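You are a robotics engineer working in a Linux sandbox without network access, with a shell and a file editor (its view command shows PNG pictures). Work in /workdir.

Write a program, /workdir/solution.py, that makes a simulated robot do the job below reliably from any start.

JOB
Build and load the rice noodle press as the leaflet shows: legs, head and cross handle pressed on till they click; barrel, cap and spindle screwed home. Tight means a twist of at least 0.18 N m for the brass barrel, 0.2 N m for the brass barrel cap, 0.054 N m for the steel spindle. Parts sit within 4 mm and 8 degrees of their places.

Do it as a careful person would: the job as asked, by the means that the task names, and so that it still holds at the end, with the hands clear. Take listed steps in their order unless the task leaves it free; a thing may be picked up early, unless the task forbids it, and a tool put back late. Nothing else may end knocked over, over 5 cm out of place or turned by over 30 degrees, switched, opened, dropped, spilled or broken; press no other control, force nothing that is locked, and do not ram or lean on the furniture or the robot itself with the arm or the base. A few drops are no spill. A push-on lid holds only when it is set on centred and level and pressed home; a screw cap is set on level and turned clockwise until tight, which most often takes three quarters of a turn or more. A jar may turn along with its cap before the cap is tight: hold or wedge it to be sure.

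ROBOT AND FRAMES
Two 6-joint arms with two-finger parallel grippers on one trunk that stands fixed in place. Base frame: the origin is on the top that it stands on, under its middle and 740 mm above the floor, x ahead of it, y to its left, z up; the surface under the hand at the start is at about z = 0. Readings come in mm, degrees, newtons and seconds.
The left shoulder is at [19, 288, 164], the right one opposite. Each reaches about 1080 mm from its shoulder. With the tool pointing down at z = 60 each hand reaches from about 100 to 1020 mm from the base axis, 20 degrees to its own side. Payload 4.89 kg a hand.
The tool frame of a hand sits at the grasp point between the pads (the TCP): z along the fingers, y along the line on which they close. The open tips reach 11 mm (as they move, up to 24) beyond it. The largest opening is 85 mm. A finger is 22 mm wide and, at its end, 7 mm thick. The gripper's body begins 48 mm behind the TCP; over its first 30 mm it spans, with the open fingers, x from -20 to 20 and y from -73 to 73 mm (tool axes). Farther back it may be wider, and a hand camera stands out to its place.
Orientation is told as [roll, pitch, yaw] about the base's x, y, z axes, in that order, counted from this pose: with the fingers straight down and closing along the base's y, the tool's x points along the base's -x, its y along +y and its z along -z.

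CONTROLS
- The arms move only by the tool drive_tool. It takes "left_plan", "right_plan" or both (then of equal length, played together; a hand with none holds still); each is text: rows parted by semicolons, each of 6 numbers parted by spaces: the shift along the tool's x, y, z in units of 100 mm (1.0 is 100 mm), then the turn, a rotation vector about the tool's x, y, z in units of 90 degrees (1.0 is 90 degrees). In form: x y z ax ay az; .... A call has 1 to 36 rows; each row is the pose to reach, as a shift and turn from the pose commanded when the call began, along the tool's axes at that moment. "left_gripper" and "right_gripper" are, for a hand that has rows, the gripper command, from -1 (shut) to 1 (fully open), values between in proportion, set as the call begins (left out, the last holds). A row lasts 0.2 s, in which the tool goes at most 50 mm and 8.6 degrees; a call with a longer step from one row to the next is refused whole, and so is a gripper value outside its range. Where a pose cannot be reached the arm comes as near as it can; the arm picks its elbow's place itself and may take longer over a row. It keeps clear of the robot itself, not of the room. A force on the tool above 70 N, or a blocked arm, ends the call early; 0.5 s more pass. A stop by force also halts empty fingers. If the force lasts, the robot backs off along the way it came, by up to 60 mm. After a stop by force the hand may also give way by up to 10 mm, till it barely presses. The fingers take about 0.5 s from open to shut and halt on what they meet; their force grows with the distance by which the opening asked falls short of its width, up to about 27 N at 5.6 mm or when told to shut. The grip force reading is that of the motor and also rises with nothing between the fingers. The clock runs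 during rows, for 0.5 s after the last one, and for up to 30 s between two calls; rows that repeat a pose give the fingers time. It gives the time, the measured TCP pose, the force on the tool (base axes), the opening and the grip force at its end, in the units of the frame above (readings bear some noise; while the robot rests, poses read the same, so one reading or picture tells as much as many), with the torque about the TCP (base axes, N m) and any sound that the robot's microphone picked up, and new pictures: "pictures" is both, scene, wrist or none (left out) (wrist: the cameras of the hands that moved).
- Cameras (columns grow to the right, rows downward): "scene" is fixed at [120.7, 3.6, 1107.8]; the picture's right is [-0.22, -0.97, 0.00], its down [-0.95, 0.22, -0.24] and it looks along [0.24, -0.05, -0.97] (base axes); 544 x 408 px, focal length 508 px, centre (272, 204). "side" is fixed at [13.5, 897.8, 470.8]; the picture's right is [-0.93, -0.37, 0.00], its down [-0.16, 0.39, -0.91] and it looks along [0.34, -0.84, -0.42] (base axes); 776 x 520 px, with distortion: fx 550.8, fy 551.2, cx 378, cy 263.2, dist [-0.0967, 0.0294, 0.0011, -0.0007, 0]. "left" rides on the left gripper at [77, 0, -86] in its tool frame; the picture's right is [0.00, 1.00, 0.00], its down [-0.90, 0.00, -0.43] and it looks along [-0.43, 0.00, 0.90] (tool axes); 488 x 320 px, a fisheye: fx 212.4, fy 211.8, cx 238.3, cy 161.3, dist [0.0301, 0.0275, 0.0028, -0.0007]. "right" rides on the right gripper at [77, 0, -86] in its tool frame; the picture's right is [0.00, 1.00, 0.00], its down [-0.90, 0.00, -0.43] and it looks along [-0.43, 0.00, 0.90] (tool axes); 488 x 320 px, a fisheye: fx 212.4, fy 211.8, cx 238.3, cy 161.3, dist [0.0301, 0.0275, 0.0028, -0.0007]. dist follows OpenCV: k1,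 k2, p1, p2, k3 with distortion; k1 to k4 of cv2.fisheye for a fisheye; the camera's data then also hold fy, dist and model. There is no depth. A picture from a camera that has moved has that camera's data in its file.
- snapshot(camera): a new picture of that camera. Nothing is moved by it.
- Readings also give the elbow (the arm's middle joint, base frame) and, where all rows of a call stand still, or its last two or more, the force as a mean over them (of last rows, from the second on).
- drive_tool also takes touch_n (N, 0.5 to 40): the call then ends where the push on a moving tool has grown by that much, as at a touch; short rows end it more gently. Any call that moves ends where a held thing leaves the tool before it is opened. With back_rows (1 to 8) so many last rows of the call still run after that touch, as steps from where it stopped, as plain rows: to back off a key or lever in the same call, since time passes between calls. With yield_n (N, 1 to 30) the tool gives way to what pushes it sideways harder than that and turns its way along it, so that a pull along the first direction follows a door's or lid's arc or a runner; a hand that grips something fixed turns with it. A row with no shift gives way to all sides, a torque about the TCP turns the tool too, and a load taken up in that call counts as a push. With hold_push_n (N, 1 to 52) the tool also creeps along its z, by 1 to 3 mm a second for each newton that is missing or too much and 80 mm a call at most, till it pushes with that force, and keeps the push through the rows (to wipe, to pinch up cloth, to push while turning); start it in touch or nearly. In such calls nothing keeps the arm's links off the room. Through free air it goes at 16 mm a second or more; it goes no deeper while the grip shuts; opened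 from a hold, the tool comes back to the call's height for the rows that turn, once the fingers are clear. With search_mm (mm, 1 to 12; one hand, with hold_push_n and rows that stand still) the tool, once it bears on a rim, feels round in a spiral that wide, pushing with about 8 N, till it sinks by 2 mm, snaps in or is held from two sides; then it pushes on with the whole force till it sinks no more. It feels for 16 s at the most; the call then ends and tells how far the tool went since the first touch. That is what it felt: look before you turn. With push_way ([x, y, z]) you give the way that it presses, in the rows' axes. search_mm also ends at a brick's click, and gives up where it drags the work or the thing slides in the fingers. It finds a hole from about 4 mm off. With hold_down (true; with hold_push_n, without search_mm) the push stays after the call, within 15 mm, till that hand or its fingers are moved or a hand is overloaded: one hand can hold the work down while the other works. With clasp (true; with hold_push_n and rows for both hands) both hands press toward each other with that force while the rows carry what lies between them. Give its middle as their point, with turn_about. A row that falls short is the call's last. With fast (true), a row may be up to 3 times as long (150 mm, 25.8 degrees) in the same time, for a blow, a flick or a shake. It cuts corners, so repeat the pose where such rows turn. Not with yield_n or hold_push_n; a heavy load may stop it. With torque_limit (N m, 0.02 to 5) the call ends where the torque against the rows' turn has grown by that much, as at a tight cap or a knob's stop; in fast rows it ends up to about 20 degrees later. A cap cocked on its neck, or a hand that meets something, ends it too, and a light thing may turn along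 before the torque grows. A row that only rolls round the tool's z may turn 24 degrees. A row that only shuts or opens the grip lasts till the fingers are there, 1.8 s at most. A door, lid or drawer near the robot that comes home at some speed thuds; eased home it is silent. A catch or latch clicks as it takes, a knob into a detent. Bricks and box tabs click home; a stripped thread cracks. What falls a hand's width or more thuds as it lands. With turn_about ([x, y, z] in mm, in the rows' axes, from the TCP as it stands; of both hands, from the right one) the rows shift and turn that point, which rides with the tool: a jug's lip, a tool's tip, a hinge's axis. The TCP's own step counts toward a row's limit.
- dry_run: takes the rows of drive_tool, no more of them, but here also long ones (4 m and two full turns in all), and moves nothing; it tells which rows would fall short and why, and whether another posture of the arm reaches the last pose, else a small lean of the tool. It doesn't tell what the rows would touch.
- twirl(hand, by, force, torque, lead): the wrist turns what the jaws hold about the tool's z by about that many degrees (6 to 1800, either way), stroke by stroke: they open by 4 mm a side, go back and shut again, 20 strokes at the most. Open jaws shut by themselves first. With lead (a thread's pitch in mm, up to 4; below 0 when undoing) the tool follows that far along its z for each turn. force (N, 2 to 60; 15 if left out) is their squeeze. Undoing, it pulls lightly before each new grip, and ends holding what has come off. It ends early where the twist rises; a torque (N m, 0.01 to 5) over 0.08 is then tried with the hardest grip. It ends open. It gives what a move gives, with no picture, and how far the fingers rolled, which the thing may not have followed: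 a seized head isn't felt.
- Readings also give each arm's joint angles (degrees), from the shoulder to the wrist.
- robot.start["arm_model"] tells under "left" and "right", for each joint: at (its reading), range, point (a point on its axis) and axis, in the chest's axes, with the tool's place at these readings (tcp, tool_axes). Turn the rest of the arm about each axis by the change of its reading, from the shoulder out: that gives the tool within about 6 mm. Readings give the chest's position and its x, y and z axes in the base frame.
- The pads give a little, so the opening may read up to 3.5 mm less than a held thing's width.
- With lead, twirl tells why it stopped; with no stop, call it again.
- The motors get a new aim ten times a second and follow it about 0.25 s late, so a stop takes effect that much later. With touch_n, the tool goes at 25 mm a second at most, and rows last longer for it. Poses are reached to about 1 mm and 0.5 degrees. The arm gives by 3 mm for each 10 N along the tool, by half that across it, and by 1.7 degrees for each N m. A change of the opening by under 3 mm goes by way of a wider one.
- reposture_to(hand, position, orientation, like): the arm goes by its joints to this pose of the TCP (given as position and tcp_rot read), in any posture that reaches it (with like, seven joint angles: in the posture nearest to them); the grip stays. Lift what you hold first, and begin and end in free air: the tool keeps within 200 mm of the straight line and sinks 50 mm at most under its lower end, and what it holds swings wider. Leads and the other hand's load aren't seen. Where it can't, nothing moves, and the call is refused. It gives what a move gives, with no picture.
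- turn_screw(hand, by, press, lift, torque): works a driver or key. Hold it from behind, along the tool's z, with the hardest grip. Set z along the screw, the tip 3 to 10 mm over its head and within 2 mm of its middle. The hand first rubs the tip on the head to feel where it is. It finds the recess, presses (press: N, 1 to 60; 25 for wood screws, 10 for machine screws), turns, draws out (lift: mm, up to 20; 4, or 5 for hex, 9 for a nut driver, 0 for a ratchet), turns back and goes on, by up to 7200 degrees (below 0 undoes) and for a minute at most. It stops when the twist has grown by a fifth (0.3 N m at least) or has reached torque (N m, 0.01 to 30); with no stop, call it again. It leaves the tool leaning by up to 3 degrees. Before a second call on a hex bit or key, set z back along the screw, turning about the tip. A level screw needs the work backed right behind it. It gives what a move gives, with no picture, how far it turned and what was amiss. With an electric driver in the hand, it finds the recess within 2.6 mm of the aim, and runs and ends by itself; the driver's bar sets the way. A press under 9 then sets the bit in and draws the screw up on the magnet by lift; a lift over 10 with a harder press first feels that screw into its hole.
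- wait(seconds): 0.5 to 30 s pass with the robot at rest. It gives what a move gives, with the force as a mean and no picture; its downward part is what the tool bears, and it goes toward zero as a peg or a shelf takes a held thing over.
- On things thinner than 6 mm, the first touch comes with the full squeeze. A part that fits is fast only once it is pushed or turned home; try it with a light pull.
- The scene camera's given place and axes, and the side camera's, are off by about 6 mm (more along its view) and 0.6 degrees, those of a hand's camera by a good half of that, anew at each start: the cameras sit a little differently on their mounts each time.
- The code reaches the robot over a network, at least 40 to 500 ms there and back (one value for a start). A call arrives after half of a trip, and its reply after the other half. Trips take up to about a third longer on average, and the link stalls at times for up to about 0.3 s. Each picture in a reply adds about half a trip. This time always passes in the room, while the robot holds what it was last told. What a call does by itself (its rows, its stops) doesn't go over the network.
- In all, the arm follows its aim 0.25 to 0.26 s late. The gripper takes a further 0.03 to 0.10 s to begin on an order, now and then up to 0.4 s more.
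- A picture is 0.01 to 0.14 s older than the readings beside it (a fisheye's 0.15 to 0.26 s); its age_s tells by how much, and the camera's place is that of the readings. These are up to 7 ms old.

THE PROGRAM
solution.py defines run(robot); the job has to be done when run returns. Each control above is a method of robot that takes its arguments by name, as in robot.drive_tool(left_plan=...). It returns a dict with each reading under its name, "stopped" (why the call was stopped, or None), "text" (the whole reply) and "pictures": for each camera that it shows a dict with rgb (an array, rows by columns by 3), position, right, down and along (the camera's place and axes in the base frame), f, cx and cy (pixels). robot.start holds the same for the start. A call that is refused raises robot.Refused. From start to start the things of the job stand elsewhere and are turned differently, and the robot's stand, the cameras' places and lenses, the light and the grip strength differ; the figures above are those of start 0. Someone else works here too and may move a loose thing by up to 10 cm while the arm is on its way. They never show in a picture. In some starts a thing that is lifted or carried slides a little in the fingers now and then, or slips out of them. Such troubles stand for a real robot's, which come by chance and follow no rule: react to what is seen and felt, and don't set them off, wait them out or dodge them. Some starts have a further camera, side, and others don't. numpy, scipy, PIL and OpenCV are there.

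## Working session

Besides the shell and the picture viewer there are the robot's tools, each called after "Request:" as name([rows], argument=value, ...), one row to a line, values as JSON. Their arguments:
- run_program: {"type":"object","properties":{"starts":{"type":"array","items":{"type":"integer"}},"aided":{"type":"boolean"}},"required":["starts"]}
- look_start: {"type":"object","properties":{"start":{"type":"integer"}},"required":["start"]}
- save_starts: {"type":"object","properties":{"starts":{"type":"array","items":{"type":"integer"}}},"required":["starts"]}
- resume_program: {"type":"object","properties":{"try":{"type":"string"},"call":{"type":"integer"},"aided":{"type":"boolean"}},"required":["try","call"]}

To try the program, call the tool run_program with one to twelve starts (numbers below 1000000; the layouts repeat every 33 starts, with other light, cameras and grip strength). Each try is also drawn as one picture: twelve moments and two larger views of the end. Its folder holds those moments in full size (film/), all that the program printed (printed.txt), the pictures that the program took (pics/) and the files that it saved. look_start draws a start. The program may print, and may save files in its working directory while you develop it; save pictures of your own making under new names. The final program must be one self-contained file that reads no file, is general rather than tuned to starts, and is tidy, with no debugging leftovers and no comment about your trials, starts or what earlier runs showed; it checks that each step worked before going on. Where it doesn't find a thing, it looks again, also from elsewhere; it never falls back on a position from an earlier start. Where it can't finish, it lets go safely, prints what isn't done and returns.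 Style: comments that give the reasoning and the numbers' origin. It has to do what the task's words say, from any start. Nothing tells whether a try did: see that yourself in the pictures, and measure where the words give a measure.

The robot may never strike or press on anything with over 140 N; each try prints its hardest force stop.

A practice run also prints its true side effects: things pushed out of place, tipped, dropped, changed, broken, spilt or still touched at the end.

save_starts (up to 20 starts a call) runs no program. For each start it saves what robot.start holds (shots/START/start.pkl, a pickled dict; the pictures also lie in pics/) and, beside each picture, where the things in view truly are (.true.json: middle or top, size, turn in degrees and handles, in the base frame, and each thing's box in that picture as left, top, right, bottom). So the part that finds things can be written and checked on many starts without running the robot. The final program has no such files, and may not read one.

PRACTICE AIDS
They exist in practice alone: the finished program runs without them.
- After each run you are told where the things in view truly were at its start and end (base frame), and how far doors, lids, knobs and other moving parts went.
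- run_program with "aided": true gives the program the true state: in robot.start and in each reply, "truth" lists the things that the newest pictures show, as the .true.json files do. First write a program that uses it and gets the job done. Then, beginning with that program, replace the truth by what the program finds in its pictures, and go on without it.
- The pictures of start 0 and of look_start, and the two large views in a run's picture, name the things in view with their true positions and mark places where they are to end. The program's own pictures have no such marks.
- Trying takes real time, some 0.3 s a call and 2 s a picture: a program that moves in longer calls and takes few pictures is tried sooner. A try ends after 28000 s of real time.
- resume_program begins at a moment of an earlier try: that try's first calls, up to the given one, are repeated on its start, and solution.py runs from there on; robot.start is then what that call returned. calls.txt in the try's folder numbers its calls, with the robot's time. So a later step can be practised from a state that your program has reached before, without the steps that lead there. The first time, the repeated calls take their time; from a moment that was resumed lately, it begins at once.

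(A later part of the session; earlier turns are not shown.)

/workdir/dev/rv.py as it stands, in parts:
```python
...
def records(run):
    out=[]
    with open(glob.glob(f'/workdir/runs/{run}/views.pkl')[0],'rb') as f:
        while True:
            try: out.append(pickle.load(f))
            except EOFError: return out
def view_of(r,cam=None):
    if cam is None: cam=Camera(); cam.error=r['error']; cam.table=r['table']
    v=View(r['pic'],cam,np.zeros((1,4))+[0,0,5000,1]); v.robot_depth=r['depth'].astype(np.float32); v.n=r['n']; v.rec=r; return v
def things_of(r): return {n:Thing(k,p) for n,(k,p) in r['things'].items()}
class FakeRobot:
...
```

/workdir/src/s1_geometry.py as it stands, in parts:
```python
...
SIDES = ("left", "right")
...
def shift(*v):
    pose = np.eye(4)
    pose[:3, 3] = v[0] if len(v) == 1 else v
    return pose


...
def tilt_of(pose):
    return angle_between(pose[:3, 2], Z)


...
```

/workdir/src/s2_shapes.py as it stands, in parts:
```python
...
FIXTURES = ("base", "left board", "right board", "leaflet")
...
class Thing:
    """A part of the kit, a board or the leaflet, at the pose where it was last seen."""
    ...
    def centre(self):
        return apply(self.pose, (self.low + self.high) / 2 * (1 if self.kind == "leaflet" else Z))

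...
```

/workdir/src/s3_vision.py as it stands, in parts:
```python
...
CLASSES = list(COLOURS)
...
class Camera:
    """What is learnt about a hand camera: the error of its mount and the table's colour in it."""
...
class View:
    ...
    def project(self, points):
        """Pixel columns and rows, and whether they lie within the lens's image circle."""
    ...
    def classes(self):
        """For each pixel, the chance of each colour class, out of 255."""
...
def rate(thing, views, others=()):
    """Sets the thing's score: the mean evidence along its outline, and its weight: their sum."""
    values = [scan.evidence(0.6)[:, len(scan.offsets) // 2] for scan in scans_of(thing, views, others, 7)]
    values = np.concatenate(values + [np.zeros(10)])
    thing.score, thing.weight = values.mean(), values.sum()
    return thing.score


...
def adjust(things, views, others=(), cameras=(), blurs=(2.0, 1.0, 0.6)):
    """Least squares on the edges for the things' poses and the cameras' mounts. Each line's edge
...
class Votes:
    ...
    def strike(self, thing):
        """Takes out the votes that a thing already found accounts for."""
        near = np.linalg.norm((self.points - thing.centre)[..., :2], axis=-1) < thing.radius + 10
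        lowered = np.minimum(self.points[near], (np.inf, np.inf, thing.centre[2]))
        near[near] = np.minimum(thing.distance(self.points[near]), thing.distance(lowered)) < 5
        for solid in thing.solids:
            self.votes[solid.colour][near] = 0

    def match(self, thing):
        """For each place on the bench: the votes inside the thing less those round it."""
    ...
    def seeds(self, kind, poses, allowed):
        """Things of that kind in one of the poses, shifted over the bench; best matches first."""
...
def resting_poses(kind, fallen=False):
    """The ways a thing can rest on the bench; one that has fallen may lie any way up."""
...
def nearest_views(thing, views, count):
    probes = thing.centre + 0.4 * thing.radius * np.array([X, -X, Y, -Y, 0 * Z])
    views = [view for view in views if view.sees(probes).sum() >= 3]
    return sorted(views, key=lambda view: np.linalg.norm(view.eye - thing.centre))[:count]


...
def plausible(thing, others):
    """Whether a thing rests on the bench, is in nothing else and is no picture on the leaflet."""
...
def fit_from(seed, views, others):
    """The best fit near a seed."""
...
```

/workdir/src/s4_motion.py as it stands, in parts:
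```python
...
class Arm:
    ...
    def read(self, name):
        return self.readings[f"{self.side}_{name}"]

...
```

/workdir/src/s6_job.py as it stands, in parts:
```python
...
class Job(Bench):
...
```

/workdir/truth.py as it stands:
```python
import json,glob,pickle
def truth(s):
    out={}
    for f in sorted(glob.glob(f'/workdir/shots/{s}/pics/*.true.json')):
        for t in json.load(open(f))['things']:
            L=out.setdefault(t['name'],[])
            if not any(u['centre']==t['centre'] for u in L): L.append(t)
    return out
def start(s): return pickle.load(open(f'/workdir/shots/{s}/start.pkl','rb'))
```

```bash
cd /workdir && cut -c1-900 runs/029_start22/notes.txt | head -40; echo; cut -c1-900 runs/029_start2/notes.txt | head -50
```

```text
[36|66] survey -675.0 480.0 doubted set() [array([-1.5,  3. , -0.9,  0.1,  0.2, -0.2]), array([-0.5,  4.5,  3.5,  0.2,  0.3, -0.5])] leaflet [602. -99. 132.] 1.07; base [319. -76.  10.] 0.98; left board [326. 237.  12.] 1.01; right board [ 335. -341.   17.] 1.36; leg 1 [404. 136.  50.] 0.72; leg 2 [413. 206.  49.] 0.69; leg 3 [421. 275.  49.] 0.60; disc [ 235. -264.   23.] 0.76; handle [ 337. -396.   26.] 1.04; head [462. 368.  21.] 0.71 t8; dish [332. 140.  21.] 1.27; barrel [ 139. -296.   34.] 0.83; cap [ 493. -431.   16.] 0.77 t15; piston [ 211. -464.   20.] 1.25 t34; dough [ 251. -392.   29.] 1.46; spindle [ 390. -392.   44.] 0.82
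[36|66] PLAN leg 1 left ((50, 14), 345, 0, 0) 1 
[38|100] confirm leg 1 0.79 moved 0.4 err[ 0.5  0.1 -0.3] tilt 0/0
[45|113] load -0.06/-0.05  d [0.7 0.1 0.1] [-0.   0.2  0. ] err[ 0.1  0.1 23.2] tilt 0/0
[45|113] confirm base 0.85 moved 0.3 err[-0.2  0.4 -1.2] tilt 0/0
[49|123] lower False calls 2 xyz [ 0.2  0.4 24.5] clicked 1
[52|126] load -0.03/0.18  d [0.7 0.  0. ] [-0.   0.4  0. ] err[ 0.6  0.1 23.2] tilt 0/1
[52|126] confirm base 0.90 moved 0.3 err[ 0.   0.2 -1.4] tilt 0/0
[56|138] lower False calls 2 xyz [-0.7  0.6 24.7] clicked 1
[59|141] load -0.06/0.01  d [0.6 0.2 0.1] [-0.1  0.1  0. ] err[ 0.5 -0.2 24. ] tilt 0/0
[59|141] confirm base 0.86 moved 0.3 err[ 0.3  0.2 -1.5] tilt 0/0
[63|151] lower False calls 2 xyz [-1.6  1.  25. ] clicked 1
[64|153] ASIDE leg 1
[66|156] load 0.03/0.11  d [-0.7  0.  -0. ] [ 0.  -0.3 -0. ] err[ 0.5  0.2 23.5] tilt 1/1
[70|163] SEARCH leg 1
[74|169] found leg 1 [ 418.2 -159.5   35.9] 0.72 tilt 0 err[ 0.2 -0.5 -0.1] tilt 0/0
[74|169] PLAN leg 1 right ((50, 14), 15, 0, 0) 1 
[77|186] confirm leg 1 0.49 moved 0.3 err[ 0.2 -0.2 -0.2] tilt 0/0
[87|201] load 0.55/0.57  d [-0.8  0.  -0.1] [ 0.1 -0.8  0. ] err[-0.7  0.4  0.1] tilt 1/1
[87|201] confirm base 0.83 moved 0.1 err[ 0.3  0.2 -1.5] tilt 0/0
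[93|210] lower True calls 1 xyz [-0.7 -0.1  1.8] clicked 1
[96|214] seated leg 1 err[-0.   0.4 -1.3] tilt 0/0 calls 1 clicked 1
[96|214] PLAN leg 2 left ((50, 14), 345, 0, 0) 1 
[99|225] confirm leg 2 0.64 moved 0.2 err[-0.2 -0.3 -0.6] tilt 0/0
[106|238] !! ['stopped in row 7 (left hand): the held thing left the tool; the commanded pose is now the measured one']
[106|238] RAISE the leg 2 has slipped out of the fingers
[106|238] SLIP [('leg 2', array([411.7, 205.7, 163.8]))]
[107|239] SEARCH leg 2
[187|416] RAISE the leg 2 is nowhere to be seen
[187|416] TROUBLE []
[187|416] SEARCH leg 2
[267|610] RAISE the leg 2 is nowhere to be seen
[267|610] TROUBLE []
[267|610] SEARCH leg 2
[347|793] RAISE the leg 2 is nowhere to be seen
[347|793] TROUBLE []
[347|793] SEARCH leg 2
[427|986] RAISE the leg 2 is nowhere to be seen
[427|986] TROUBLE []
[427|986] SEARCH leg 2

[36|69] survey -575.0 480.0 doubted {'dish', 'spindle'} [array([ 1.5,  2.7,  6.3, -0. , -0.2, -0. ]), array([ 1. ,  2.2,  0.8, -0.1, -0. ,  0. ])] leaflet [608.  35. 132.] 1.27; base [301.  37.  10.] 0.96; left board [338. 314.  12.] 1.08; right board [ 335. -247.   18.] 1.42; leg 1 [432. 228.  49.] 0.62; leg 2 [429. 298.  49.] 0.61; leg 3 [426. 368.  49.] 0.65; disc [ 241. -161.   23.] 0.78; handle [ 331. -302.   27.] 1.06; head [247. 438.  23.] 0.54; barrel [ 148. -179.   34.] 0.93; cap [ 258. -243.   23.] 0.85; piston [ 416. -334.   25.] 1.17; dough [ 173. -354.   17.] 1.27
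[36|69] SEARCH dish
[106|254] RAISE the dish is nowhere to be seen
[106|254] TROUBLE []
[106|254] SEARCH dish
[176|434] RAISE the dish is nowhere to be seen
[176|434] TROUBLE []
[176|434] SEARCH dish
[246|613] RAISE the dish is nowhere to be seen
[246|613] TROUBLE []
[246|613] SEARCH dish
[316|773] RAISE the dish is nowhere to be seen
[316|773] TROUBLE []
[316|773] SEARCH dish
[386|942] RAISE the dish is nowhere to be seen
[386|942] TROUBLE []
[386|942] SEARCH dish
[456|1120] RAISE the dish is nowhere to be seen
[456|1120] TROUBLE []
[456|1120] SEARCH dish
[526|1287] RAISE the dish is nowhere to be seen
[526|1287] TROUBLE []
[526|1287] SEARCH dish
[596|1454] RAISE the dish is nowhere to be seen
[596|1454] TROUBLE []
[597|1475] END real 2836 cpu 420 rss 437 vm
```

```bash
cd /workdir && awk '/^#(4[4-9]|5[0-9]|6[0-4]|9[0-3]|10[0-7]) /' runs/029_start22/log.txt | cut -c1-260; python3 - <<'E'
exec(open('dev/rv.py').read())
R=records('029_start22')
for r in R[20:32]: print(r['n'],r['side'],[(t['centre'],t['tilt'],t['yaw']) for t in r['truth'] if t['name']=='steel leg'])
E
```

```text
#44 t=113.4 r4.7 drive left_plan=10r[-0.651 -1.93 0.385 -0.00259 0.00095 0.175] | [389.6, -67.3, 125.7] [-0.1, 0.0, -38.4] F[-0.2, -0.6, -0.9] T0.0 w16.5 ['head pan, tilt: [-6.4, 61.1]']
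#45 t=None r2.4 snaps camera=left 
#46 t=115.7 r3.9 drive left_plan=5r[-0.00749 0.00023 0.282 8e-05 -0.00062 0.00052] | [391.1, -67.5, 98.3] [-0.1, 0.0, -38.4] F[0.0, -0.5, -0.5] T-0.01 w16.5 ['head pan, tilt: [-6.4, 61.1]']
#47 t=117.0 r2.5 drive touch_n=4 left_plan=7r[-6e-05 -0.00022 0.12 0 0 0] | [391.3, -67.7, 95.3] [-0.1, 0.0, -38.4] F[-0.3, -0.1, -2.5] T-0.04 w16.5 ['head pan, tilt: [-6.4, 61.1]', 'heard: snap', "stopped in row 4 (left hand): the force on the tool changed by
#48 t=118.5 r3.0 drive touch_n=12 left_plan=14r[0 0.00048 0.275 0 0 0] | [391.3, -67.7, 95.3] [-0.1, 0.0, -38.4] F[-1.1, 0.8, 1.2] T-0.01 w16.5 ['head pan, tilt: [-6.4, 61.1]', "stopped in row 5 (left hand): the force on the tool changed by as much as was aske
#49 t=122.9 r8.7 drive hold_push_n=12 search_mm=3.5 push_way=[0.0, 0.0017, 1.0] left_plan=3r[0 0 0 0 0 0] | [391.1, -67.5, 95.3] [-0.2, -0.8, -38.4] F[-0.9, -0.9, 1.4] T-0.03 w16.5 ['the left tool went since the first touch: [-0.3, 0.3, 0.0]', 'head pan, tilt:
#50 t=124.9 r4.5 drive left_plan=7r[-0.00419 -0.00105 -0.3 0 0 0] | [390.4, -67.4, 125.4] [-0.2, -0.8, -38.4] F[-0.2, 0.1, -0.4] T0.0 w16.5 ['head pan, tilt: [-6.4, 61.1]', 'heard: pop']
#51 t=126.1 r2.3 drive left_plan=3r[-0.00093 -0.00491 -0.00458 -0.00341 0.00922 -0.00027] | [390.4, -67.5, 125.7] [-0.1, -0.1, -38.4] F[0.3, -0.7, -1.2] T-0.01 w16.5 ['head pan, tilt: [-6.4, 61.1]']
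#52 t=None r2.0 snaps camera=left 
#53 t=128.5 r3.7 drive left_plan=5r[-0.00677 -5e-05 0.283 0.00073 -0.00263 5e-05] | [391.8, -68.3, 96.7] [-0.1, -0.1, -38.4] F[0.5, 0.2, -1.8] T-0.01 w16.5 ['head pan, tilt: [-6.4, 61.1]']
#54 t=129.8 r2.6 drive touch_n=4 left_plan=7r[0.00043 -9e-05 0.12 -0 0 0] | [391.1, -67.8, 95.2] [-0.1, 0.0, -38.4] F[-1.3, 1.0, -0.6] T-0.01 w16.5 ['head pan, tilt: [-6.4, 61.1]', 'heard: snap', "stopped in row 4 (left hand): the force on the tool changed by 
#55 t=131.3 r3.5 drive touch_n=12 left_plan=14r[0 0.00048 0.278 0 0 0] | [391.1, -67.8, 95.2] [-0.1, -0.1, -38.4] F[-1.0, 0.6, 0.6] T0.0 w16.5 ['head pan, tilt: [-6.4, 61.1]', "stopped in row 4 (left hand): the force on the tool changed by as much as was asked
#56 t=137.8 r13.0 drive hold_push_n=12 search_mm=3.5 push_way=[0.0017, 0.0017, 1.0] left_plan=3r[0 0 0 0 0 0] | [390.7, -67.7, 95.1] [0.3, -0.9, -38.4] F[1.2, 0.3, -0.2] T-0.03 w16.5 ['the left tool went since the first touch: [-0.4, 0.2, 0.0]', 'head pan, til
#57 t=139.8 r4.1 drive left_plan=7r[-0.00471 0.00157 -0.3 0 0 0] | [391.5, -67.1, 126.0] [0.3, -0.9, -38.3] F[0.3, 0.3, -0.7] T-0.01 w16.5 ['head pan, tilt: [-6.4, 61.1]', 'heard: pop']
#58 t=141.0 r2.2 drive left_plan=3r[-0.00943 -0.00034 -0.00327 0.00288 0.00771 -0.00019] | [391.5, -68.2, 125.6] [0.0, -0.5, -38.3] F[0.0, -0.5, 0.0] T0.0 w16.5 ['head pan, tilt: [-6.4, 61.1]']
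#59 t=None r1.9 snaps camera=left 
#60 t=143.3 r3.7 drive left_plan=5r[-0.00689 0.00038 0.281 0.00112 -0.00024 -0.00039] | [392.5, -68.2, 97.6] [0.0, -0.4, -38.3] F[-0.5, 0.0, -1.2] T0.0 w16.5 ['head pan, tilt: [-6.4, 61.1]']
#61 t=144.7 r2.8 drive touch_n=4 left_plan=7r[0.00048 0.00013 0.12 -0 -0 0] | [391.4, -68.0, 95.5] [0.0, -0.3, -38.3] F[-3.7, 1.5, -1.9] T0.01 w16.5 ['head pan, tilt: [-6.4, 61.1]', 'heard: snap', "stopped in row 4 (left hand): the force on the tool changed by
#62 t=146.1 r2.9 drive touch_n=12 left_plan=14r[0.00147 0 0.282 0 0 0] | [391.5, -68.0, 95.5] [0.0, -0.2, -38.3] F[-4.5, 0.7, 0.7] T-0.03 w16.5 ['head pan, tilt: [-6.4, 61.1]', "stopped in row 4 (left hand): the force on the tool changed by as much as was aske
#63 t=151.4 r10.8 drive hold_push_n=12 search_mm=3.5 push_way=[0.0035, -0.0, 1.0] left_plan=3r[0 0 0 0 0 0] | [390.5, -67.8, 95.3] [0.3, -1.9, -38.6] F[0.1, 0.6, 1.3] T0.0 w16.5 ['the left tool went since the first touch: [-0.9, 0.5, 0.0]', 'head pan, tilt: [-
#64 t=153.4 r3.5 drive left_plan=7r[-0.00995 0.00157 -0.3 0 0 0] | [390.5, -68.5, 124.5] [0.4, -1.9, -38.7] F[-0.1, 0.6, 0.0] T0.03 w16.5 ['head pan, tilt: [-6.4, 61.1]', 'heard: pop']
#90 t=206.1 r1.6 drive right_plan=1r[-0.00413 0.0004 -0.00603 0 0 0] | [390.7, -67.9, 85.2] [0.4, 1.1, 21.7] F[0.4, 0.1, -0.1] T-0.03 w16.5 ['head pan, tilt: [-6.4, 61.1]']
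#91 t=206.9 r1.6 drive right_plan=1r[-0.00375 -0.00095 0.00096 0 0 0] | [391.7, -67.9, 84.7] [0.4, 1.1, 21.7] F[-0.1, 0.0, -1.4] T-0.02 w16.5 ['head pan, tilt: [-6.4, 61.1]']
#92 t=207.7 r1.7 drive right_plan=1r[0.00282 0.00166 -0.00239 0 0 0] | [391.6, -67.9, 84.8] [0.4, 1.1, 21.7] F[-0.3, 0.2, -1.1] T0.0 w16.5 ['head pan, tilt: [-6.4, 61.1]']
#93 t=210.2 r4.5 drive touch_n=12 right_plan=11r[-0.00304 -0.0016 0.177 0 0 0] | [390.5, -67.9, 71.9] [0.3, 1.0, 21.7] F[-1.3, 1.0, 0.8] T-0.01 w16.5 ['head pan, tilt: [-6.4, 61.1]', 'heard: snap', "stopped in row 9 (right hand): the force on the tool changed 
#100 t=227.3 r2.9 drive left_plan=3r[0.00283 0.00036 0.15 -0.00022 -0.00039 -0.00753] | [414.9, 204.3, 130.0] [-0.2, -0.3, -21.2] F[0.7, 0.1, 0.1] T0.02 w32.7 ['head pan, tilt: [-6.4, 61.1]']
#101 t=230.7 r4.0 drive touch_n=6 left_plan=12r[-0 -0 0.55 0 -0 0] | [415.4, 204.8, 74.6] [-0.2, -0.3, -21.2] F[-0.6, -0.7, 0.4] T-0.05 w32.7 ['head pan, tilt: [-6.4, 61.1]']
#102 t=231.7 r1.4 drive left_plan=2r[0.0194 -0.00043 0.00521 -0.00031 0.00116 -0.00445] | [413.2, 205.1, 73.8] [-0.2, -0.3, -20.7] F[-1.1, -0.2, 0.2] T0.0 w32.7 ['head pan, tilt: [-6.4, 61.1]']
#103 t=232.4 r1.6 drive left_plan=1r[0.00428 0.0032 -0.00032 0 0 0] | [412.7, 206.0, 73.9] [-0.2, -0.3, -20.7] F[0.1, 0.3, -0.6] T0.02 w32.7 ['head pan, tilt: [-6.4, 61.1]']
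#104 t=233.6 r2.0 drive left_plan=1r[0 0 0 0 0 0] left_gripper=-1.0 | [412.7, 205.9, 73.9] [-0.2, -0.3, -20.7] F[-0.6, -0.7, 0.3] T0.01 w16.4 ['head pan, tilt: [-6.4, 61.1]']
#105 t=235.4 r3.9 drive left_plan=6r[-0.00019 -0.00059 -0.25 0 0 0] | [412.2, 205.8, 99.5] [-0.2, -0.3, -20.7] F[0.1, 0.5, -1.0] T0.02 w16.4 ['head pan, tilt: [-6.4, 61.1]']
#106 t=237.8 r4.1 drive left_plan=7r[-0.00049 -0.00154 -0.65 0 0 0] | [411.7, 205.7, 163.8] [-0.2, -0.3, -20.7] F[-0.5, 0.3, -0.5] T0.03 w0.0 ['head pan, tilt: [-6.4, 61.1]', 'stopped in row 7 (left hand): the held thing left the tool; the commanded pose is no
#107 t=239.4 r2.2 drive left_plan=5r[-0.00157 -0.00105 -0.3 0 0 0] | [411.3, 206.0, 194.1] [-0.2, -0.3, -20.7] F[0.5, -0.8, -0.9] T0.02 w0.0 ['head pan, tilt: [-6.4, 61.1]']
66 left [([421.0, 275.0, 50.0], 0, -97.0), ([413.0, 206.0, 50.0], 0, -97.0), ([419.0, -161.0, 73.0], 1, -120.0)]
72 left [([421.0, 275.0, 50.0], 0, -97.0), ([413.0, 206.0, 50.0], 0, -97.0), ([418.0, -159.0, 36.0], 0, -120.0)]
74 left [([421.0, 275.0, 50.0], 0, -97.0), ([413.0, 206.0, 50.0], 0, -97.0), ([418.0, -159.0, 36.0], 0, -120.0)]
77 right [([421.0, 275.0, 50.0], 0, -97.0), ([413.0, 206.0, 50.0], 0, -97.0), ([418.0, -159.0, 36.0], 0, -120.0)]
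87 right [([421.0, 275.0, 50.0], 0, -97.0), ([413.0, 206.0, 50.0], 0, -97.0), ([392.0, -69.0, 101.0], 1, -113.0)]
96 right [([421.0, 275.0, 50.0], 0, -97.0), ([413.0, 206.0, 50.0], 0, -97.0), ([391.0, -68.0, 47.0], 0, -113.0)]
99 left [([421.0, 275.0, 50.0], 0, -97.0), ([413.0, 206.0, 50.0], 0, -97.0), ([391.0, -68.0, 47.0], 0, -113.0)]
109 left [([421.0, 275.0, 50.0], 0, -97.0), ([412.0, 206.0, 50.0], 0, -97.0), ([391.0, -68.0, 47.0], 0, -113.0)]
111 left [([421.0, 275.0, 50.0], 0, -97.0), ([412.0, 206.0, 50.0], 0, -97.0), ([391.0, -68.0, 47.0], 0, -113.0)]
113 left [([421.0, 275.0, 50.0], 0, -97.0), ([412.0, 206.0, 50.0], 0, -97.0), ([391.0, -68.0, 47.0], 0, -113.0)]
115 left [([421.0, 275.0, 50.0], 0, -97.0), ([412.0, 206.0, 50.0], 0, -97.0), ([391.0, -68.0, 47.0], 0, -113.0)]
118 right [([421.0, 275.0, 50.0], 0, -97.0), ([412.0, 206.0, 50.0], 0, -97.0), ([391.0, -68.0, 47.0], 0, -113.0)]
```

```bash
cd /workdir && cat > /tmp/a.py <<'E'
exec(open('dev/rv.py').read())
R=records('029_start22')
rs=[r for r in R if 109<=r['n']<=115]
cam=Camera(); cam.error=rs[0]['error']; cam.table=rs[0]['table']
views=[view_of(r,cam) for r in rs]
T=things_of(rs[0]); others=[t for n,t in T.items() if n!='leg 2']
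b=Job(FakeRobot(__import__('truth').start(0))); b.things.update(T); b.room.right_edge=-675; b.room.left_edge=480
votes,allowed=b.votes(views[:2],np.r_[412,206,20],170)
for o in others:
    if o.kind not in FIXTURES: votes.strike(o)
for seed in votes.seeds('leg',resting_poses('leg',True),allowed):
    t=fit_from(seed,views[:2],others); print(seed.centre.round(),round(tilt_of(seed.pose)),'->',t.centre.round(),round(tilt_of(t.pose)),'%.2f'%t.score,plausible(t,others))
t=Thing('leg',shift(412.5,206,14)); adjust([t],views[:2],others); print(rate(t,views[:2],others),t.centre,plausible(t,others))
m=votes.match(Thing('leg',shift(0,0,14))); i=np.unravel_index(np.linalg.norm(votes.points[0]-[412,206,3],axis=-1).argmin(),m.shape); print(m[i],m.max())
im=np.vstack([np.hstack([v.picture['rgb'] for v in views[:2]]),np.hstack([np.dstack([v.classes()[CLASSES.index(c)] for c in ('brown','pale','sheen')]) for v in views[:2]])])
cv2.imwrite('/tmp/a.png',im[...,::-1])
E
python3 /tmp/a.py
```

```text
[310. 100.   8.] 90 -> [310. 102.   2.] 90 0.00 False
[346. 160.  48.] 0 -> [347. 162.  46.] 5 0.11 True
[290. 124.   8.] 90 -> [297. 125.   8.] 91 0.00 False
[314. 124.  48.] 0 -> [309. 117.  51.] 6 -0.03 True
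[518.  80.  20.] 90 -> [526.  78.   8.] 89 0.68 False
[518.  80.  20.] 90 -> [526.  76.   9.] 93 0.65 False
[334.  92.   8.] 90 -> [332.  92.   4.] 90 0.00 True
[354. 128.  48.] 0 -> [361. 125.  43.] 5 -0.11 True
[314. 156.  48.] 0 -> [311. 160.  50.] 0 0.09 True
[346. 152.  20.] 90 -> [358. 148.  13.] 88 0.07 True
0.6249464938240356 [412.47 205.61  49.87] True
0.086608015 0.31333432
```

View /tmp/a.png

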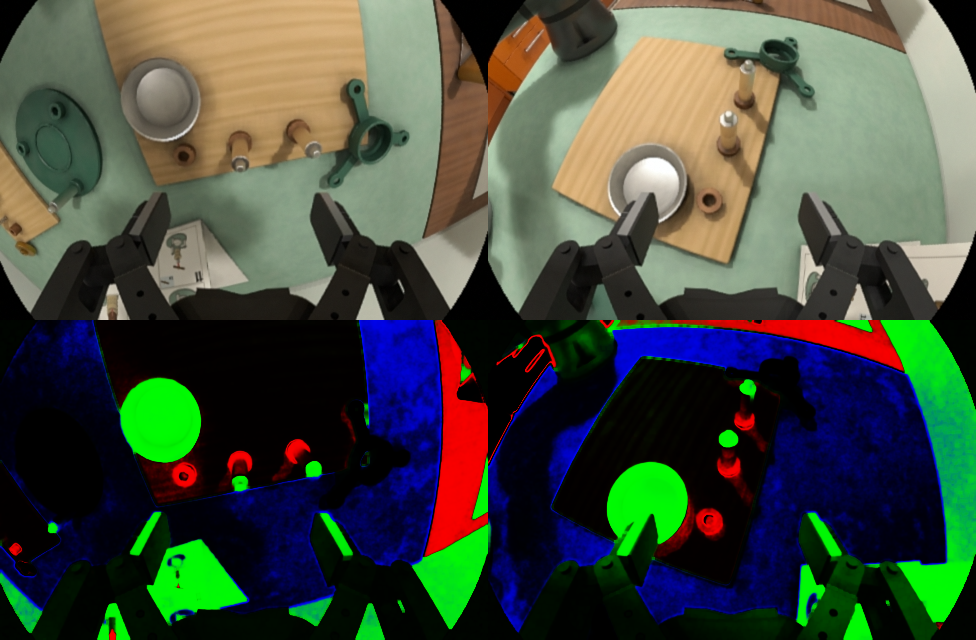

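```bash
cd /workdir && cat > /tmp/a.py <<'E'
exec(open('dev/rv.py').read())
from truth import truth
R=records('029_start2')
R0=[r for r in R if not r['things']]; r1=R[len(R0)]
cams={}
for s in SIDES:
    r=[r for r in R[len(R0):] if r['side']==s][0]; c=Camera(); c.error=r['error']; c.table=r['table']; cams[s]=c
views=[view_of(r,cams[r['side']]) for r in R0]
T=things_of(r1); others=list(T.values())
print([(t['name'],t['centre'],t['tilt'],t['size']) for r in R0 for t in r['truth'] if t['name'] in('noodle dish','steel spindle')][:30:8])
b=Job(FakeRobot(__import__('truth').start(0))); b.things.update(T); b.room.right_edge=-575; b.room.left_edge=480
votes,allowed=b.votes(views)
for o in others:
    if o.kind not in FIXTURES: votes.strike(o)
for kind in ('dish','spindle'):
  for seed in votes.seeds(kind,resting_poses(kind),allowed):
    t=fit_from(seed,views,others); print(kind,seed.centre.round(),round(tilt_of(seed.pose)),'->',t.centre.round(),round(tilt_of(t.pose)),'%.2f'%t.score,plausible(t,others))
ims=[]
sp=[t['centre'] for r in R0 for t in r['truth'] if t['name']=='steel spindle'][0]
for c in ([207,272,20],sp):
    th=Thing('dish',shift(np.array(c,float)-[0,0,9])); row=[]
    for v in nearest_views(th,views,4):
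        x,y,_=v.project(np.array([c],float)); im=cv2.copyMakeBorder(v.picture['rgb'],60,60,60,60,0); x,y=int(x[0]),int(y[0]); row.append(cv2.resize(im[y:y+120,x:x+120],None,fx=2,fy=2))
    ims.append(np.hstack(row))
cv2.imwrite('/tmp/a.png',np.vstack(ims)[...,::-1])
E
python3 /tmp/a.py
```

```text
[('noodle dish', [207.0, 272.0, 20.0], 20, [92.0, 90.0, 18.0]), ('noodle dish', [207.0, 272.0, 20.0], 20, [92.0, 90.0, 18.0]), ('noodle dish', [207.0, 272.0, 20.0], 20, [92.0, 90.0, 18.0]), ('noodle dish', [207.0, 272.0, 20.0], 20, [92.0, 90.0, 18.0])]
dish [190. 281.  21.] 0 -> [197. 278.  21.] 14 0.17 True
dish [ 682. -191.   21.] 0 -> [ 681. -199.   26.] 17 0.08 True
dish [194. 337.   9.] 0 -> [195. 346.   3.] 15 -0.01 False
dish [ 142. -411.    9.] 0 -> [ 142. -409.   21.] 22 0.02 True
dish [ 550. -159.   21.] 0 -> [ 550. -159.   16.] 19 0.02 False
dish [638. 261.  21.] 0 -> [631. 253.  27.] 15 0.13 True
dish [686. 377.  21.] 0 -> [694. 377.  27.] 17 0.01 True
dish [ 602. -183.    9.] 0 -> [ 603. -169.    6.] 15 0.22 False
dish [ 158. -359.   21.] 0 -> [ 152. -356.   27.] 16 -0.01 True
spindle [182. 253.  22.] 81 -> [182. 253.  23.] 77 0.18 True
spindle [174. 285.  10.] 81 -> [169. 288.  10.] 75 0.13 True
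spindle [202. 305.  22.] 81 -> [205. 304.  17.] 95 0.05 True
spindle [198. 241.  22.] 81 -> [195. 242.  14.] 91 0.06 True
spindle [ 554. -111.   22.] 81 -> [ 561. -110.   15.] 82 0.28 False
spindle [178. 293.  10.] 81 -> [185. 300.  20.] 67 0.09 True
spindle [214. 305.  22.] 81 -> [218. 311.  17.] 88 -0.03 True
spindle [  42. -567.   32.] 0 -> [  44. -568.   25.] 30 0.07 False
spindle [ 558. -139.   22.] 81 -> [ 558. -137.   15.] 81 0.24 True
spindle [  62. -567.   22.] 81 -> [  57. -578.    9.] 77 0.21 True
```

View /tmp/a.png

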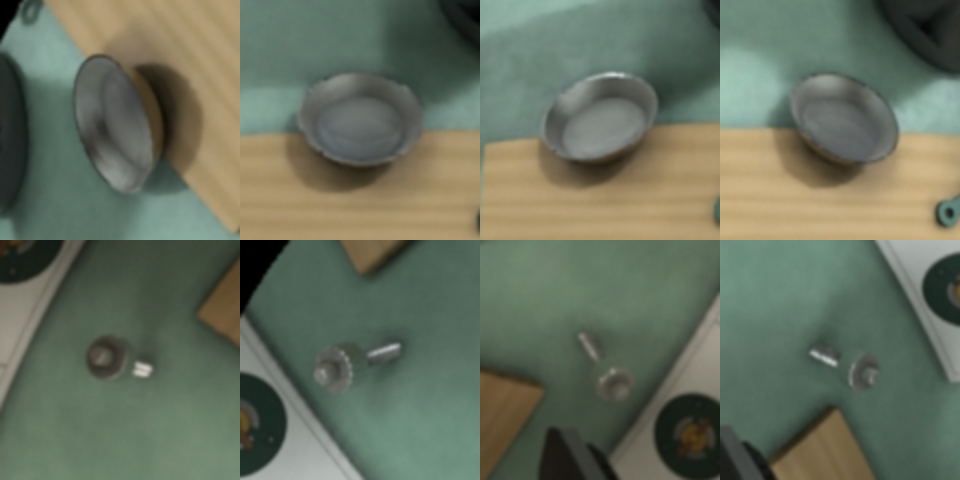

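```bash
cd /workdir && grep -n -A45 "PLAN cap" runs/029_start8/notes.txt | cut -c1-200 | head -50; for s in 24 28; do echo; head -1 runs/029_start$s/notes.txt | cut -c1-700; grep -B3 -A22 -m1 "PLAN head" runs/029_start$s/notes.txt | cut -c1-200; done
```

```text
60:[258|508] PLAN cap right ((9.5, 3.5), 45, 0, 0) 9 
61-[260|512] confirm cap 0.66 moved 0.6 err[ 0.1  0.7 -0. ] tilt 0/0
62-[269|528] load 0.62/0.71  d [-0.3  0.7  0.3] [-0.1  1.7  0. ] err[-0.5  1.1  0.3] tilt 2/1
63-[269|528] confirm base 0.99 moved 0.0 err[ 0.2  0.4 -1.2] tilt 0/0
64-[275|536] lower True calls 1 xyz [-0.1 -0.2  7.9] clicked 4
65-[349|647] NOT TIGHT cap twists [0.05, 0.15, 0.1, 0.03, 0.0, 0.06, 0.04, 0.01, 0.05, 0.06, 0.08, 0.05] clicked 4
66-[352|651] NOT SEATED cap err[-0.1  0.6 -0.2] tilt 1/0 calls 3 clicked 4
67:[352|651] PLAN cap left ((8, 5), 315, 0, 0) 8 
68-[355|662] confirm cap 0.72 moved 0.4 err[-0.   0.6  0.1] tilt 0/0
69-[365|676] load 0.62/0.67  d [-1.4  0.6  0.3] [-0.1 -0.8 -0. ] err[ 0.4  0.2 -0.6] tilt 1/1
70-[365|676] confirm base 1.15 moved 0.1 err[ 0.2  0.5 -1.2] tilt 0/0
71-[369|684] lower True calls 1 xyz [0.6 0.4 3.1] clicked 4
72-[447|798] NOT TIGHT cap twists [0.03, 0.07, 0.1, 0.06, 0.1, 0.09, 0.02, 0.05, 0.05, 0.07, 0.08, 0.1] clicked 4
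73-[450|802] NOT SEATED cap err[-0.3 -0.1 -0.7] tilt 1/0 calls 3 clicked 4
74:[450|802] PLAN cap left ((8, 5), 0, 0, 0) 10 
75-[453|813] confirm cap 0.79 moved 2.1 err[ 1.6  0.8 -0.9] tilt 1/0
76-[462|828] load 0.72/0.71  d [0.5 0.6 0.2] [-0.2 -1.9 -0. ] err[ 1.6  0.3 -1.5] tilt 2/2
77-[462|828] confirm base 1.26 moved 0.1 err[ 0.3  0.4 -1.2] tilt 0/0
78-[467|837] lower True calls 1 xyz [ 0.2 -0.5  2.8] clicked 4
79-[542|948] NOT TIGHT cap twists [0.09, 0.12, -0.02, 0.0, 0.1, 0.04, -0.04, 0.05, 0.1, 0.1, 0.06, 0.06] clicked 4
80-[545|951] NOT SEATED cap err[-1.1 -0.2 -0.5] tilt 1/0 calls 3 clicked 4
81:[545|951] PLAN cap left ((8, 5), 0, 0, 0) 10 
82-[548|960] confirm cap 0.73 moved 2.0 err[ 0.7  0.7 -0.7] tilt 1/0
83-[557|975] load 0.66/0.67  d [-0.6  0.8 -0.1] [-0.2 -1.9  0. ] err[ 1.  -0.  -1.6] tilt 2/1
84-[557|975] confirm base 1.27 moved 0.1 err[ 0.3  0.4 -1.2] tilt 0/0
85-[561|983] lower True calls 1 xyz [ 0.6 -0.3  4.4] clicked 4
86-[636|1093] NOT TIGHT cap twists [0.06, 0.12, 0.09, 0.09, 0.04, 0.05, 0.03, 0.02, 0.09, 0.06, 0.07, 0.09] clicked 4
87-[639|1096] NOT SEATED cap err[-1.2  0.  -1.1] tilt 1/0 calls 3 clicked 4
88:[639|1096] PLAN cap left ((8, 5), 345, 0, 0) 10 
89-[641|1104] confirm cap 0.80 moved 2.1 err[ 0.9  0.5 -1.2] tilt 1/0
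90-[648|1117] load 0.70/0.74  d [-0.8  0.5 -0.5] [-0.1 -2.3 -0. ] err[ 1.6 -0.1 -2.2] tilt 2/1
91-[648|1117] confirm base 1.32 moved 0.1 err[ 0.3  0.3 -1.2] tilt 0/0
92-[654|1126] lower True calls 1 xyz [ 0.6 -0.6  5.6] clicked 4
93-[722|1230] NOT TIGHT cap twists [0.1, 0.1, 0.01, 0.02, 0.11, 0.1, 0.02, -0.05, 0.01, 0.1, 0.1, 0.1] clicked 4
94-[725|1234] NOT SEATED cap err[-0.2  0.4 -0.7] tilt 1/0 calls 3 clicked 4
95:[725|1234] PLAN cap left ((8, 5), 15, 0, 0) 11 
96-[728|1244] confirm cap 0.60 moved 0.5 err[-0.   0.6 -0.4] tilt 1/0
97-[736|1258] load 0.75/0.77  d [-1.2  0.6  0.1] [-0.  -0.9  0. ] err[ 1.1 -0.5 -0.7] tilt 1/1
98-[736|1258] confirm base 1.23 moved 0.0 err[ 0.3  0.4 -1.2] tilt 0/0
99-[742|1267] lower True calls 1 xyz [0.1 0.4 4.7] clicked 4
100-[809|1370] NOT TIGHT cap twists [0.09, 0.02, 0.03, 0.1, 0.01, 0.08, -0.02, 0.04, 0.02, 0.05, 0.07, 0.09] clicked 3
101-[812|1374] NOT SEATED cap err[-0.8  0.1 -0.7] tilt 1/0 calls 3 clicked 3
102:[812|1374] PLAN cap left ((8, 5), 315, 0, 0) 8 
103-[814|1381] confirm cap 0.65 moved 0.6 err[-0.5  0.1 -0.3] tilt 1/0
104-[822|1394] load 0.67/0.70  d [-0.8  0.5  0.3] [-0.1 -0.7 -0. ] err[ 1.3 -0.5 -0.8] tilt 1/1
105-[822|1394] confirm base 1.26 moved 0.0 err[ 0.3  0.4 -1.2] tilt 0/0
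106-[827|1402] lower True calls 1 xyz [0.2 0.4 4.7] clicked 3
107-[896|1510] NOT TIGHT cap twists [0.08, 0.05, 0.08, 0.08, -0.05, 0.05, -0.05, 0.08, 0.01, 0.05, 0.07, 0.03] clicked 3
108-[899|1513] NOT SEATED cap err[-0.8  0.1 -0.5] tilt 1/0 calls 3 clicked 3
109:[899|1513] PLAN cap left ((8, 5), 345, 0, 0) 9 

[36|71] survey -575.0 480.0 doubted set() [array([-1.6,  1.6, -2.5,  0.5, -0.5, -0.2]), array([-1.9, -0.7,  3.8, -0.2,  0.1, -0.2])] leaflet [612. -84. 132.] 0.89; base [338.  20.  10.] 1.03; left board [329. 330.  12.] 1.11; right board [ 328. -241.   17.] 1.29; leg 1 [418. 239.  50.] 0.69; leg 2 [419. 309.  50.] 0.65; leg 3 [420. 379.  50.] 0.68; disc [ 238. -151.   22.] 0.99; handle [ 323. -295.   26.] 1.07; head [197. 402.  22.] 0.53 t9; dish [219. 230.  22.] 1.16; barrel [ 402. -430.   26.] 1.39 t93; cap [ 453. -154.   23.] 0.83; piston [ 165. -289.   13.] 1.36; dough [ 250. -355.   29.] 1.38; spindle [ 161. -219.   32.] 1.00
[106|234] lower True calls 1 xyz [ 0.5 -0.6  1. ] clicked 3
[109|238] seated dish err[ 0.3  1.1 -0.5] tilt 0/0 calls 1 clicked 3
[113|248] inspect head 0.69 tilt 9 err[ 0.5  0.4 -6.4] tilt 9/9
[113|248] PLAN head left ((17, 6), 300, 45, 0) 71 
[115|262] confirm head 0.45 moved 0.2 err[ 0.7  0.4 -6.3] tilt 9/9
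[124|280] load -0.20/-0.07  d [-0.3  0.2 -0.3] [ 0.4  0.7 -0.5] err[ 1.4 -4.6 -3.1] tilt 1/43
[124|280] confirm base 0.77 moved 0.2 err[-0.6 -0.  -1.4] tilt 0/0
[128|288] lower True calls 1 xyz [ 0.  -1.2 -1.6] clicked 3
[139|325] NOT SEATED head err[ -0.9   0.2 -68.3] tilt 0/34 calls 9 clicked 2
[139|325] SEARCH head
[217|572] RAISE the head is nowhere to be seen
[217|572] TROUBLE []
[217|572] SEARCH head
[295|835] RAISE the head is nowhere to be seen
[295|835] TROUBLE []
[295|835] SEARCH head
[373|1098] RAISE the head is nowhere to be seen
[373|1098] TROUBLE []
[373|1098] SEARCH head
[451|1372] RAISE the head is nowhere to be seen
[451|1372] TROUBLE []
[451|1372] SEARCH head
[529|1653] RAISE the head is nowhere to be seen
[529|1653] TROUBLE []
[529|1653] SEARCH head
[607|1914] RAISE the head is nowhere to be seen

[36|70] survey -570.0 525.0 doubted set() [array([-1.5,  0.8, -1.9,  0.5, -0.4, -0.1]), array([ 4. , -0.6, -1.8,  0.2, -0. ,  0.2])] leaflet [553. -63. 132.] 0.81; base [252.  27.  10.] 0.80; left board [270. 315.  12.] 1.05; right board [ 278. -239.   17.] 1.10; leg 1 [357. 222.  50.] 0.65; leg 2 [359. 293.  50.] 0.64; leg 3 [362. 362.  50.] 0.74; disc [ 187. -149.   23.] 0.64; handle [ 272. -294.   26.] 0.85; head [224. 419.  23.] 0.53; dish [220. 244.  21.] 1.27; barrel [ 387. -164.   46.] 0.68; cap [ 405. -307.   23.] 0.95; piston [ 274. -160.   25.] 0.83; dough [ 324. -389.   21.] 1.41 t17; spindle [ 196. -379.   32.] 0.88
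[102|222] confirm base 0.78 moved 0.4 err[-0.1  0.2 -1.3] tilt 0/0
[106|230] lower True calls 1 xyz [ 0.1 -0.7  0.7] clicked 3
[109|234] seated dish err[ 0.9  1.2 -0.5] tilt 0/0 calls 1 clicked 3
[109|234] PLAN head left ((17, 6), 300, 30, 0) 47 
[111|240] confirm head 0.79 moved 0.5 err[ 0.1  0.1 -0.8] tilt 0/0
[120|258] load -0.11/0.00  d [-1.1 -0.  -0.7] [-0.7 -1.   1.2] err[ 2.8  1.4 -4.4] tilt 1/34
[120|258] confirm base 1.38 moved 0.2 err[ 0.   0.2 -1.4] tilt 0/0
[123|265] lower True calls 1 xyz [6.4 0.8 1.8] clicked 1
[134|301] NOT SEATED head err[-13.7   5.1 -33.1] tilt 1/32 calls 9 clicked 2
[134|301] SEARCH head
[210|540] RAISE the head is nowhere to be seen
[210|540] TROUBLE []
[210|540] SEARCH head
[286|797] RAISE the head is nowhere to be seen
[286|797] TROUBLE []
[286|797] SEARCH head
[362|1052] RAISE the head is nowhere to be seen
[362|1052] TROUBLE []
[362|1052] SEARCH head
[438|1316] RAISE the head is nowhere to be seen
[438|1316] TROUBLE []
[438|1316] SEARCH head
[514|1582] RAISE the head is nowhere to be seen
[514|1582] TROUBLE []
[514|1582] SEARCH head
[590|1841] RAISE the head is nowhere to be seen
```

```bash
cd /workdir && cat > /tmp/a.py <<'E'
exec(open('dev/rv.py').read())
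ims=[]
for run,ns in (('029_start24',(115,124)),('029_start28',(111,120))):
    R=records(run); row=[]
    for r in R:
        if r['n'] in ns:
            row.append(r['pic']['rgb']); print(run,r['n'],r['tool'][:3,3],r['tool'][:3,2],r['opening'],[(t['centre'],t['tilt'],t['yaw']) for t in r['truth'] if 'head' in t['name']])
    ims.append(np.hstack(row))
cv2.imwrite('/tmp/a.png',np.vstack(ims)[...,::-1])
R=records('029_start8'); last=None
for r in R:
    x=[(t['name'][-6:],t['centre'],t['tilt'],t['yaw'],t['foot_top_z']) for t in r['truth'] if t['name'] in('brass barrel','brass barrel cap')]
    if x!=last and r['n']<460 and len(x)==2: print(r['n'],x); last=x
E
python3 /tmp/a.py; grep -A9 "PLAN barrel" runs/029_start8/notes.txt | cut -c1-200; awk '/^#(11[2-9]|120) /' runs/029_start28/log.txt | cut -c1-230
```

```text
029_start24 115 [234.1 371.2  89.3] [-0.48  0.38 -0.79] 76.3 [([212.0, 410.0, 26.0], 9, -63.0)]
029_start24 124 [340.3  13.3 150.4] [-0.42  0.57 -0.71] 59.1 [([352.0, 23.0, 139.0], 43, -95.0)]
029_start28 111 [263.7 414.9  97.1] [-0.49  0.05 -0.87] 77.0 [([232.0, 403.0, 24.0], 0, -156.0)]
029_start28 120 [256.5  29.5 151.9] [-0.49 -0.12 -0.87] 59.3 [([263.0, 16.0, 140.0], 34, -127.0)]
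3 [('barrel', [221.0, -447.0, 25.0], 90, -2.0, [-5.0, 55.0]), ('el cap', [394.0, -169.0, 23.0], 0, 17.0, [12.0, 34.0])]
156 [('barrel', [303.0, 22.0, 173.0], 178, -11.0, [138.0, 208.0]), ('el cap', [394.0, -169.0, 23.0], 0, 17.0, [12.0, 34.0])]
208 [('barrel', [304.0, 22.0, 121.0], 180, -31.0, [87.0, 155.0]), ('el cap', [394.0, -169.0, 23.0], 0, 17.0, [12.0, 34.0])]
219 [('barrel', [304.0, 22.0, 120.0], 180, -31.0, [86.0, 154.0]), ('el cap', [394.0, -169.0, 23.0], 0, 17.0, [12.0, 34.0])]
269 [('barrel', [304.0, 22.0, 120.0], 180, -31.0, [86.0, 154.0]), ('el cap', [305.0, 22.0, 209.0], 1, 19.0, [198.0, 220.0])]
350 [('barrel', [304.0, 22.0, 120.0], 180, -31.0, [86.0, 154.0]), ('el cap', [304.0, 22.0, 156.0], 0, -13.0, [145.0, 167.0])]
365 [('barrel', [304.0, 22.0, 120.0], 180, -31.0, [86.0, 154.0]), ('el cap', [306.0, 20.0, 209.0], 1, -12.0, [197.0, 220.0])]
448 [('barrel', [304.0, 22.0, 120.0], 180, -31.0, [86.0, 154.0]), ('el cap', [304.0, 22.0, 156.0], 0, -42.0, [145.0, 167.0])]
[143|291] PLAN barrel left ((42, 8), 285, 90, 0) 137 
[146|313] confirm barrel 0.63 moved 1.0 err[ 0.5 -0.1 -0.9] tilt 91/90
[156|332] load 0.40/0.53  d [-0.9  0.2 -1.3] [-0.  -1.  -0.2] err[-0.3  0.4 -1.2] tilt 1/178
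[156|332] confirm base 1.14 moved 0.0 err[ 0.3  0.3 -1.2] tilt 0/0
[162|341] lower True calls 1 xyz [-0.7 -0.1  5.9] clicked 4
[207|417] screwed barrel twists [-0.02, 0.01, 0.05, -0.03, 0.01, -0.01, 0.09, 0.34] clicked 0
[208|417] seated barrel err[ 0.7 -0.1 -1.7] tilt 0/180 calls 1 clicked 0
[212|425] press [305.  22. 153.] 8 0 -> 3
[216|434] press [269. -41.  82.] 8 3 -> 4
[216|434] PLAN dough right ((26, 5), 0, 0, 0) 9 
#112 t=242.2 r2.6 drive left_plan=3r[-0.00268 0.00486 0.15 0.00114 -0.00062 0.00043] | [256.4, 416.8, 84.7] [-0.3, 29.8, -6.0] F[-0.2, 0.3, 0.3] T0.02 w77.0 
#113 t=245.7 r4.4 drive touch_n=6 left_plan=12r[0 0 0.55 0 0 0] | [228.8, 419.4, 37.1] [-0.3, 29.8, -6.0] F[-0.9, 0.2, -0.9] T-0.02 w77.0 
#114 t=246.8 r2.0 drive left_plan=2r[-0.00498 -0.00162 -0.0234 0 0 0] | [230.2, 419.3, 38.4] [-0.3, 29.8, -6.0] F[0.2, 0.3, 0.2] T0.01 w77.0 
#115 t=247.7 r1.3 drive left_plan=1r[-0.00098 -0.00189 -0.0106 0 0 0] | [231.2, 419.1, 39.4] [-0.3, 29.8, -6.0] F[0.7, -0.2, 0.0] T-0.01 w77.0 
#116 t=249.6 r3.6 drive left_plan=1r[0 0 0 0 0 0] left_gripper=-1.0 | [231.3, 419.0, 39.6] [-0.4, 29.8, -6.1] F[0.2, 0.1, 0.4] T0.02 w59.5 
#117 t=251.7 r4.1 drive left_plan=6r[0.125 -0.00081 -0.217 0 0 0] | [231.2, 418.3, 64.9] [-0.5, 29.6, -6.2] F[0.5, 0.1, -4.4] T-0.01 w59.5 
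#118 t=253.8 r4.5 drive left_plan=7r[0.324 -0.0021 -0.563 0 0 0] | [231.1, 417.9, 130.8] [-0.5, 29.7, -6.1] F[1.1, -0.7, -3.5] T-0.02 w59.3 
#119 t=257.5 r8.8 drive left_plan=14r[-0.467 -3.85 -0.483 0.106 0.00155 -0.188] | [256.5, 29.5, 151.9] [-0.2, 30.0, 13.6] F[0.0, 0.3, -2.1] T-0.03 w59.3 
#120 t=None r2.4 snaps camera=left 
```

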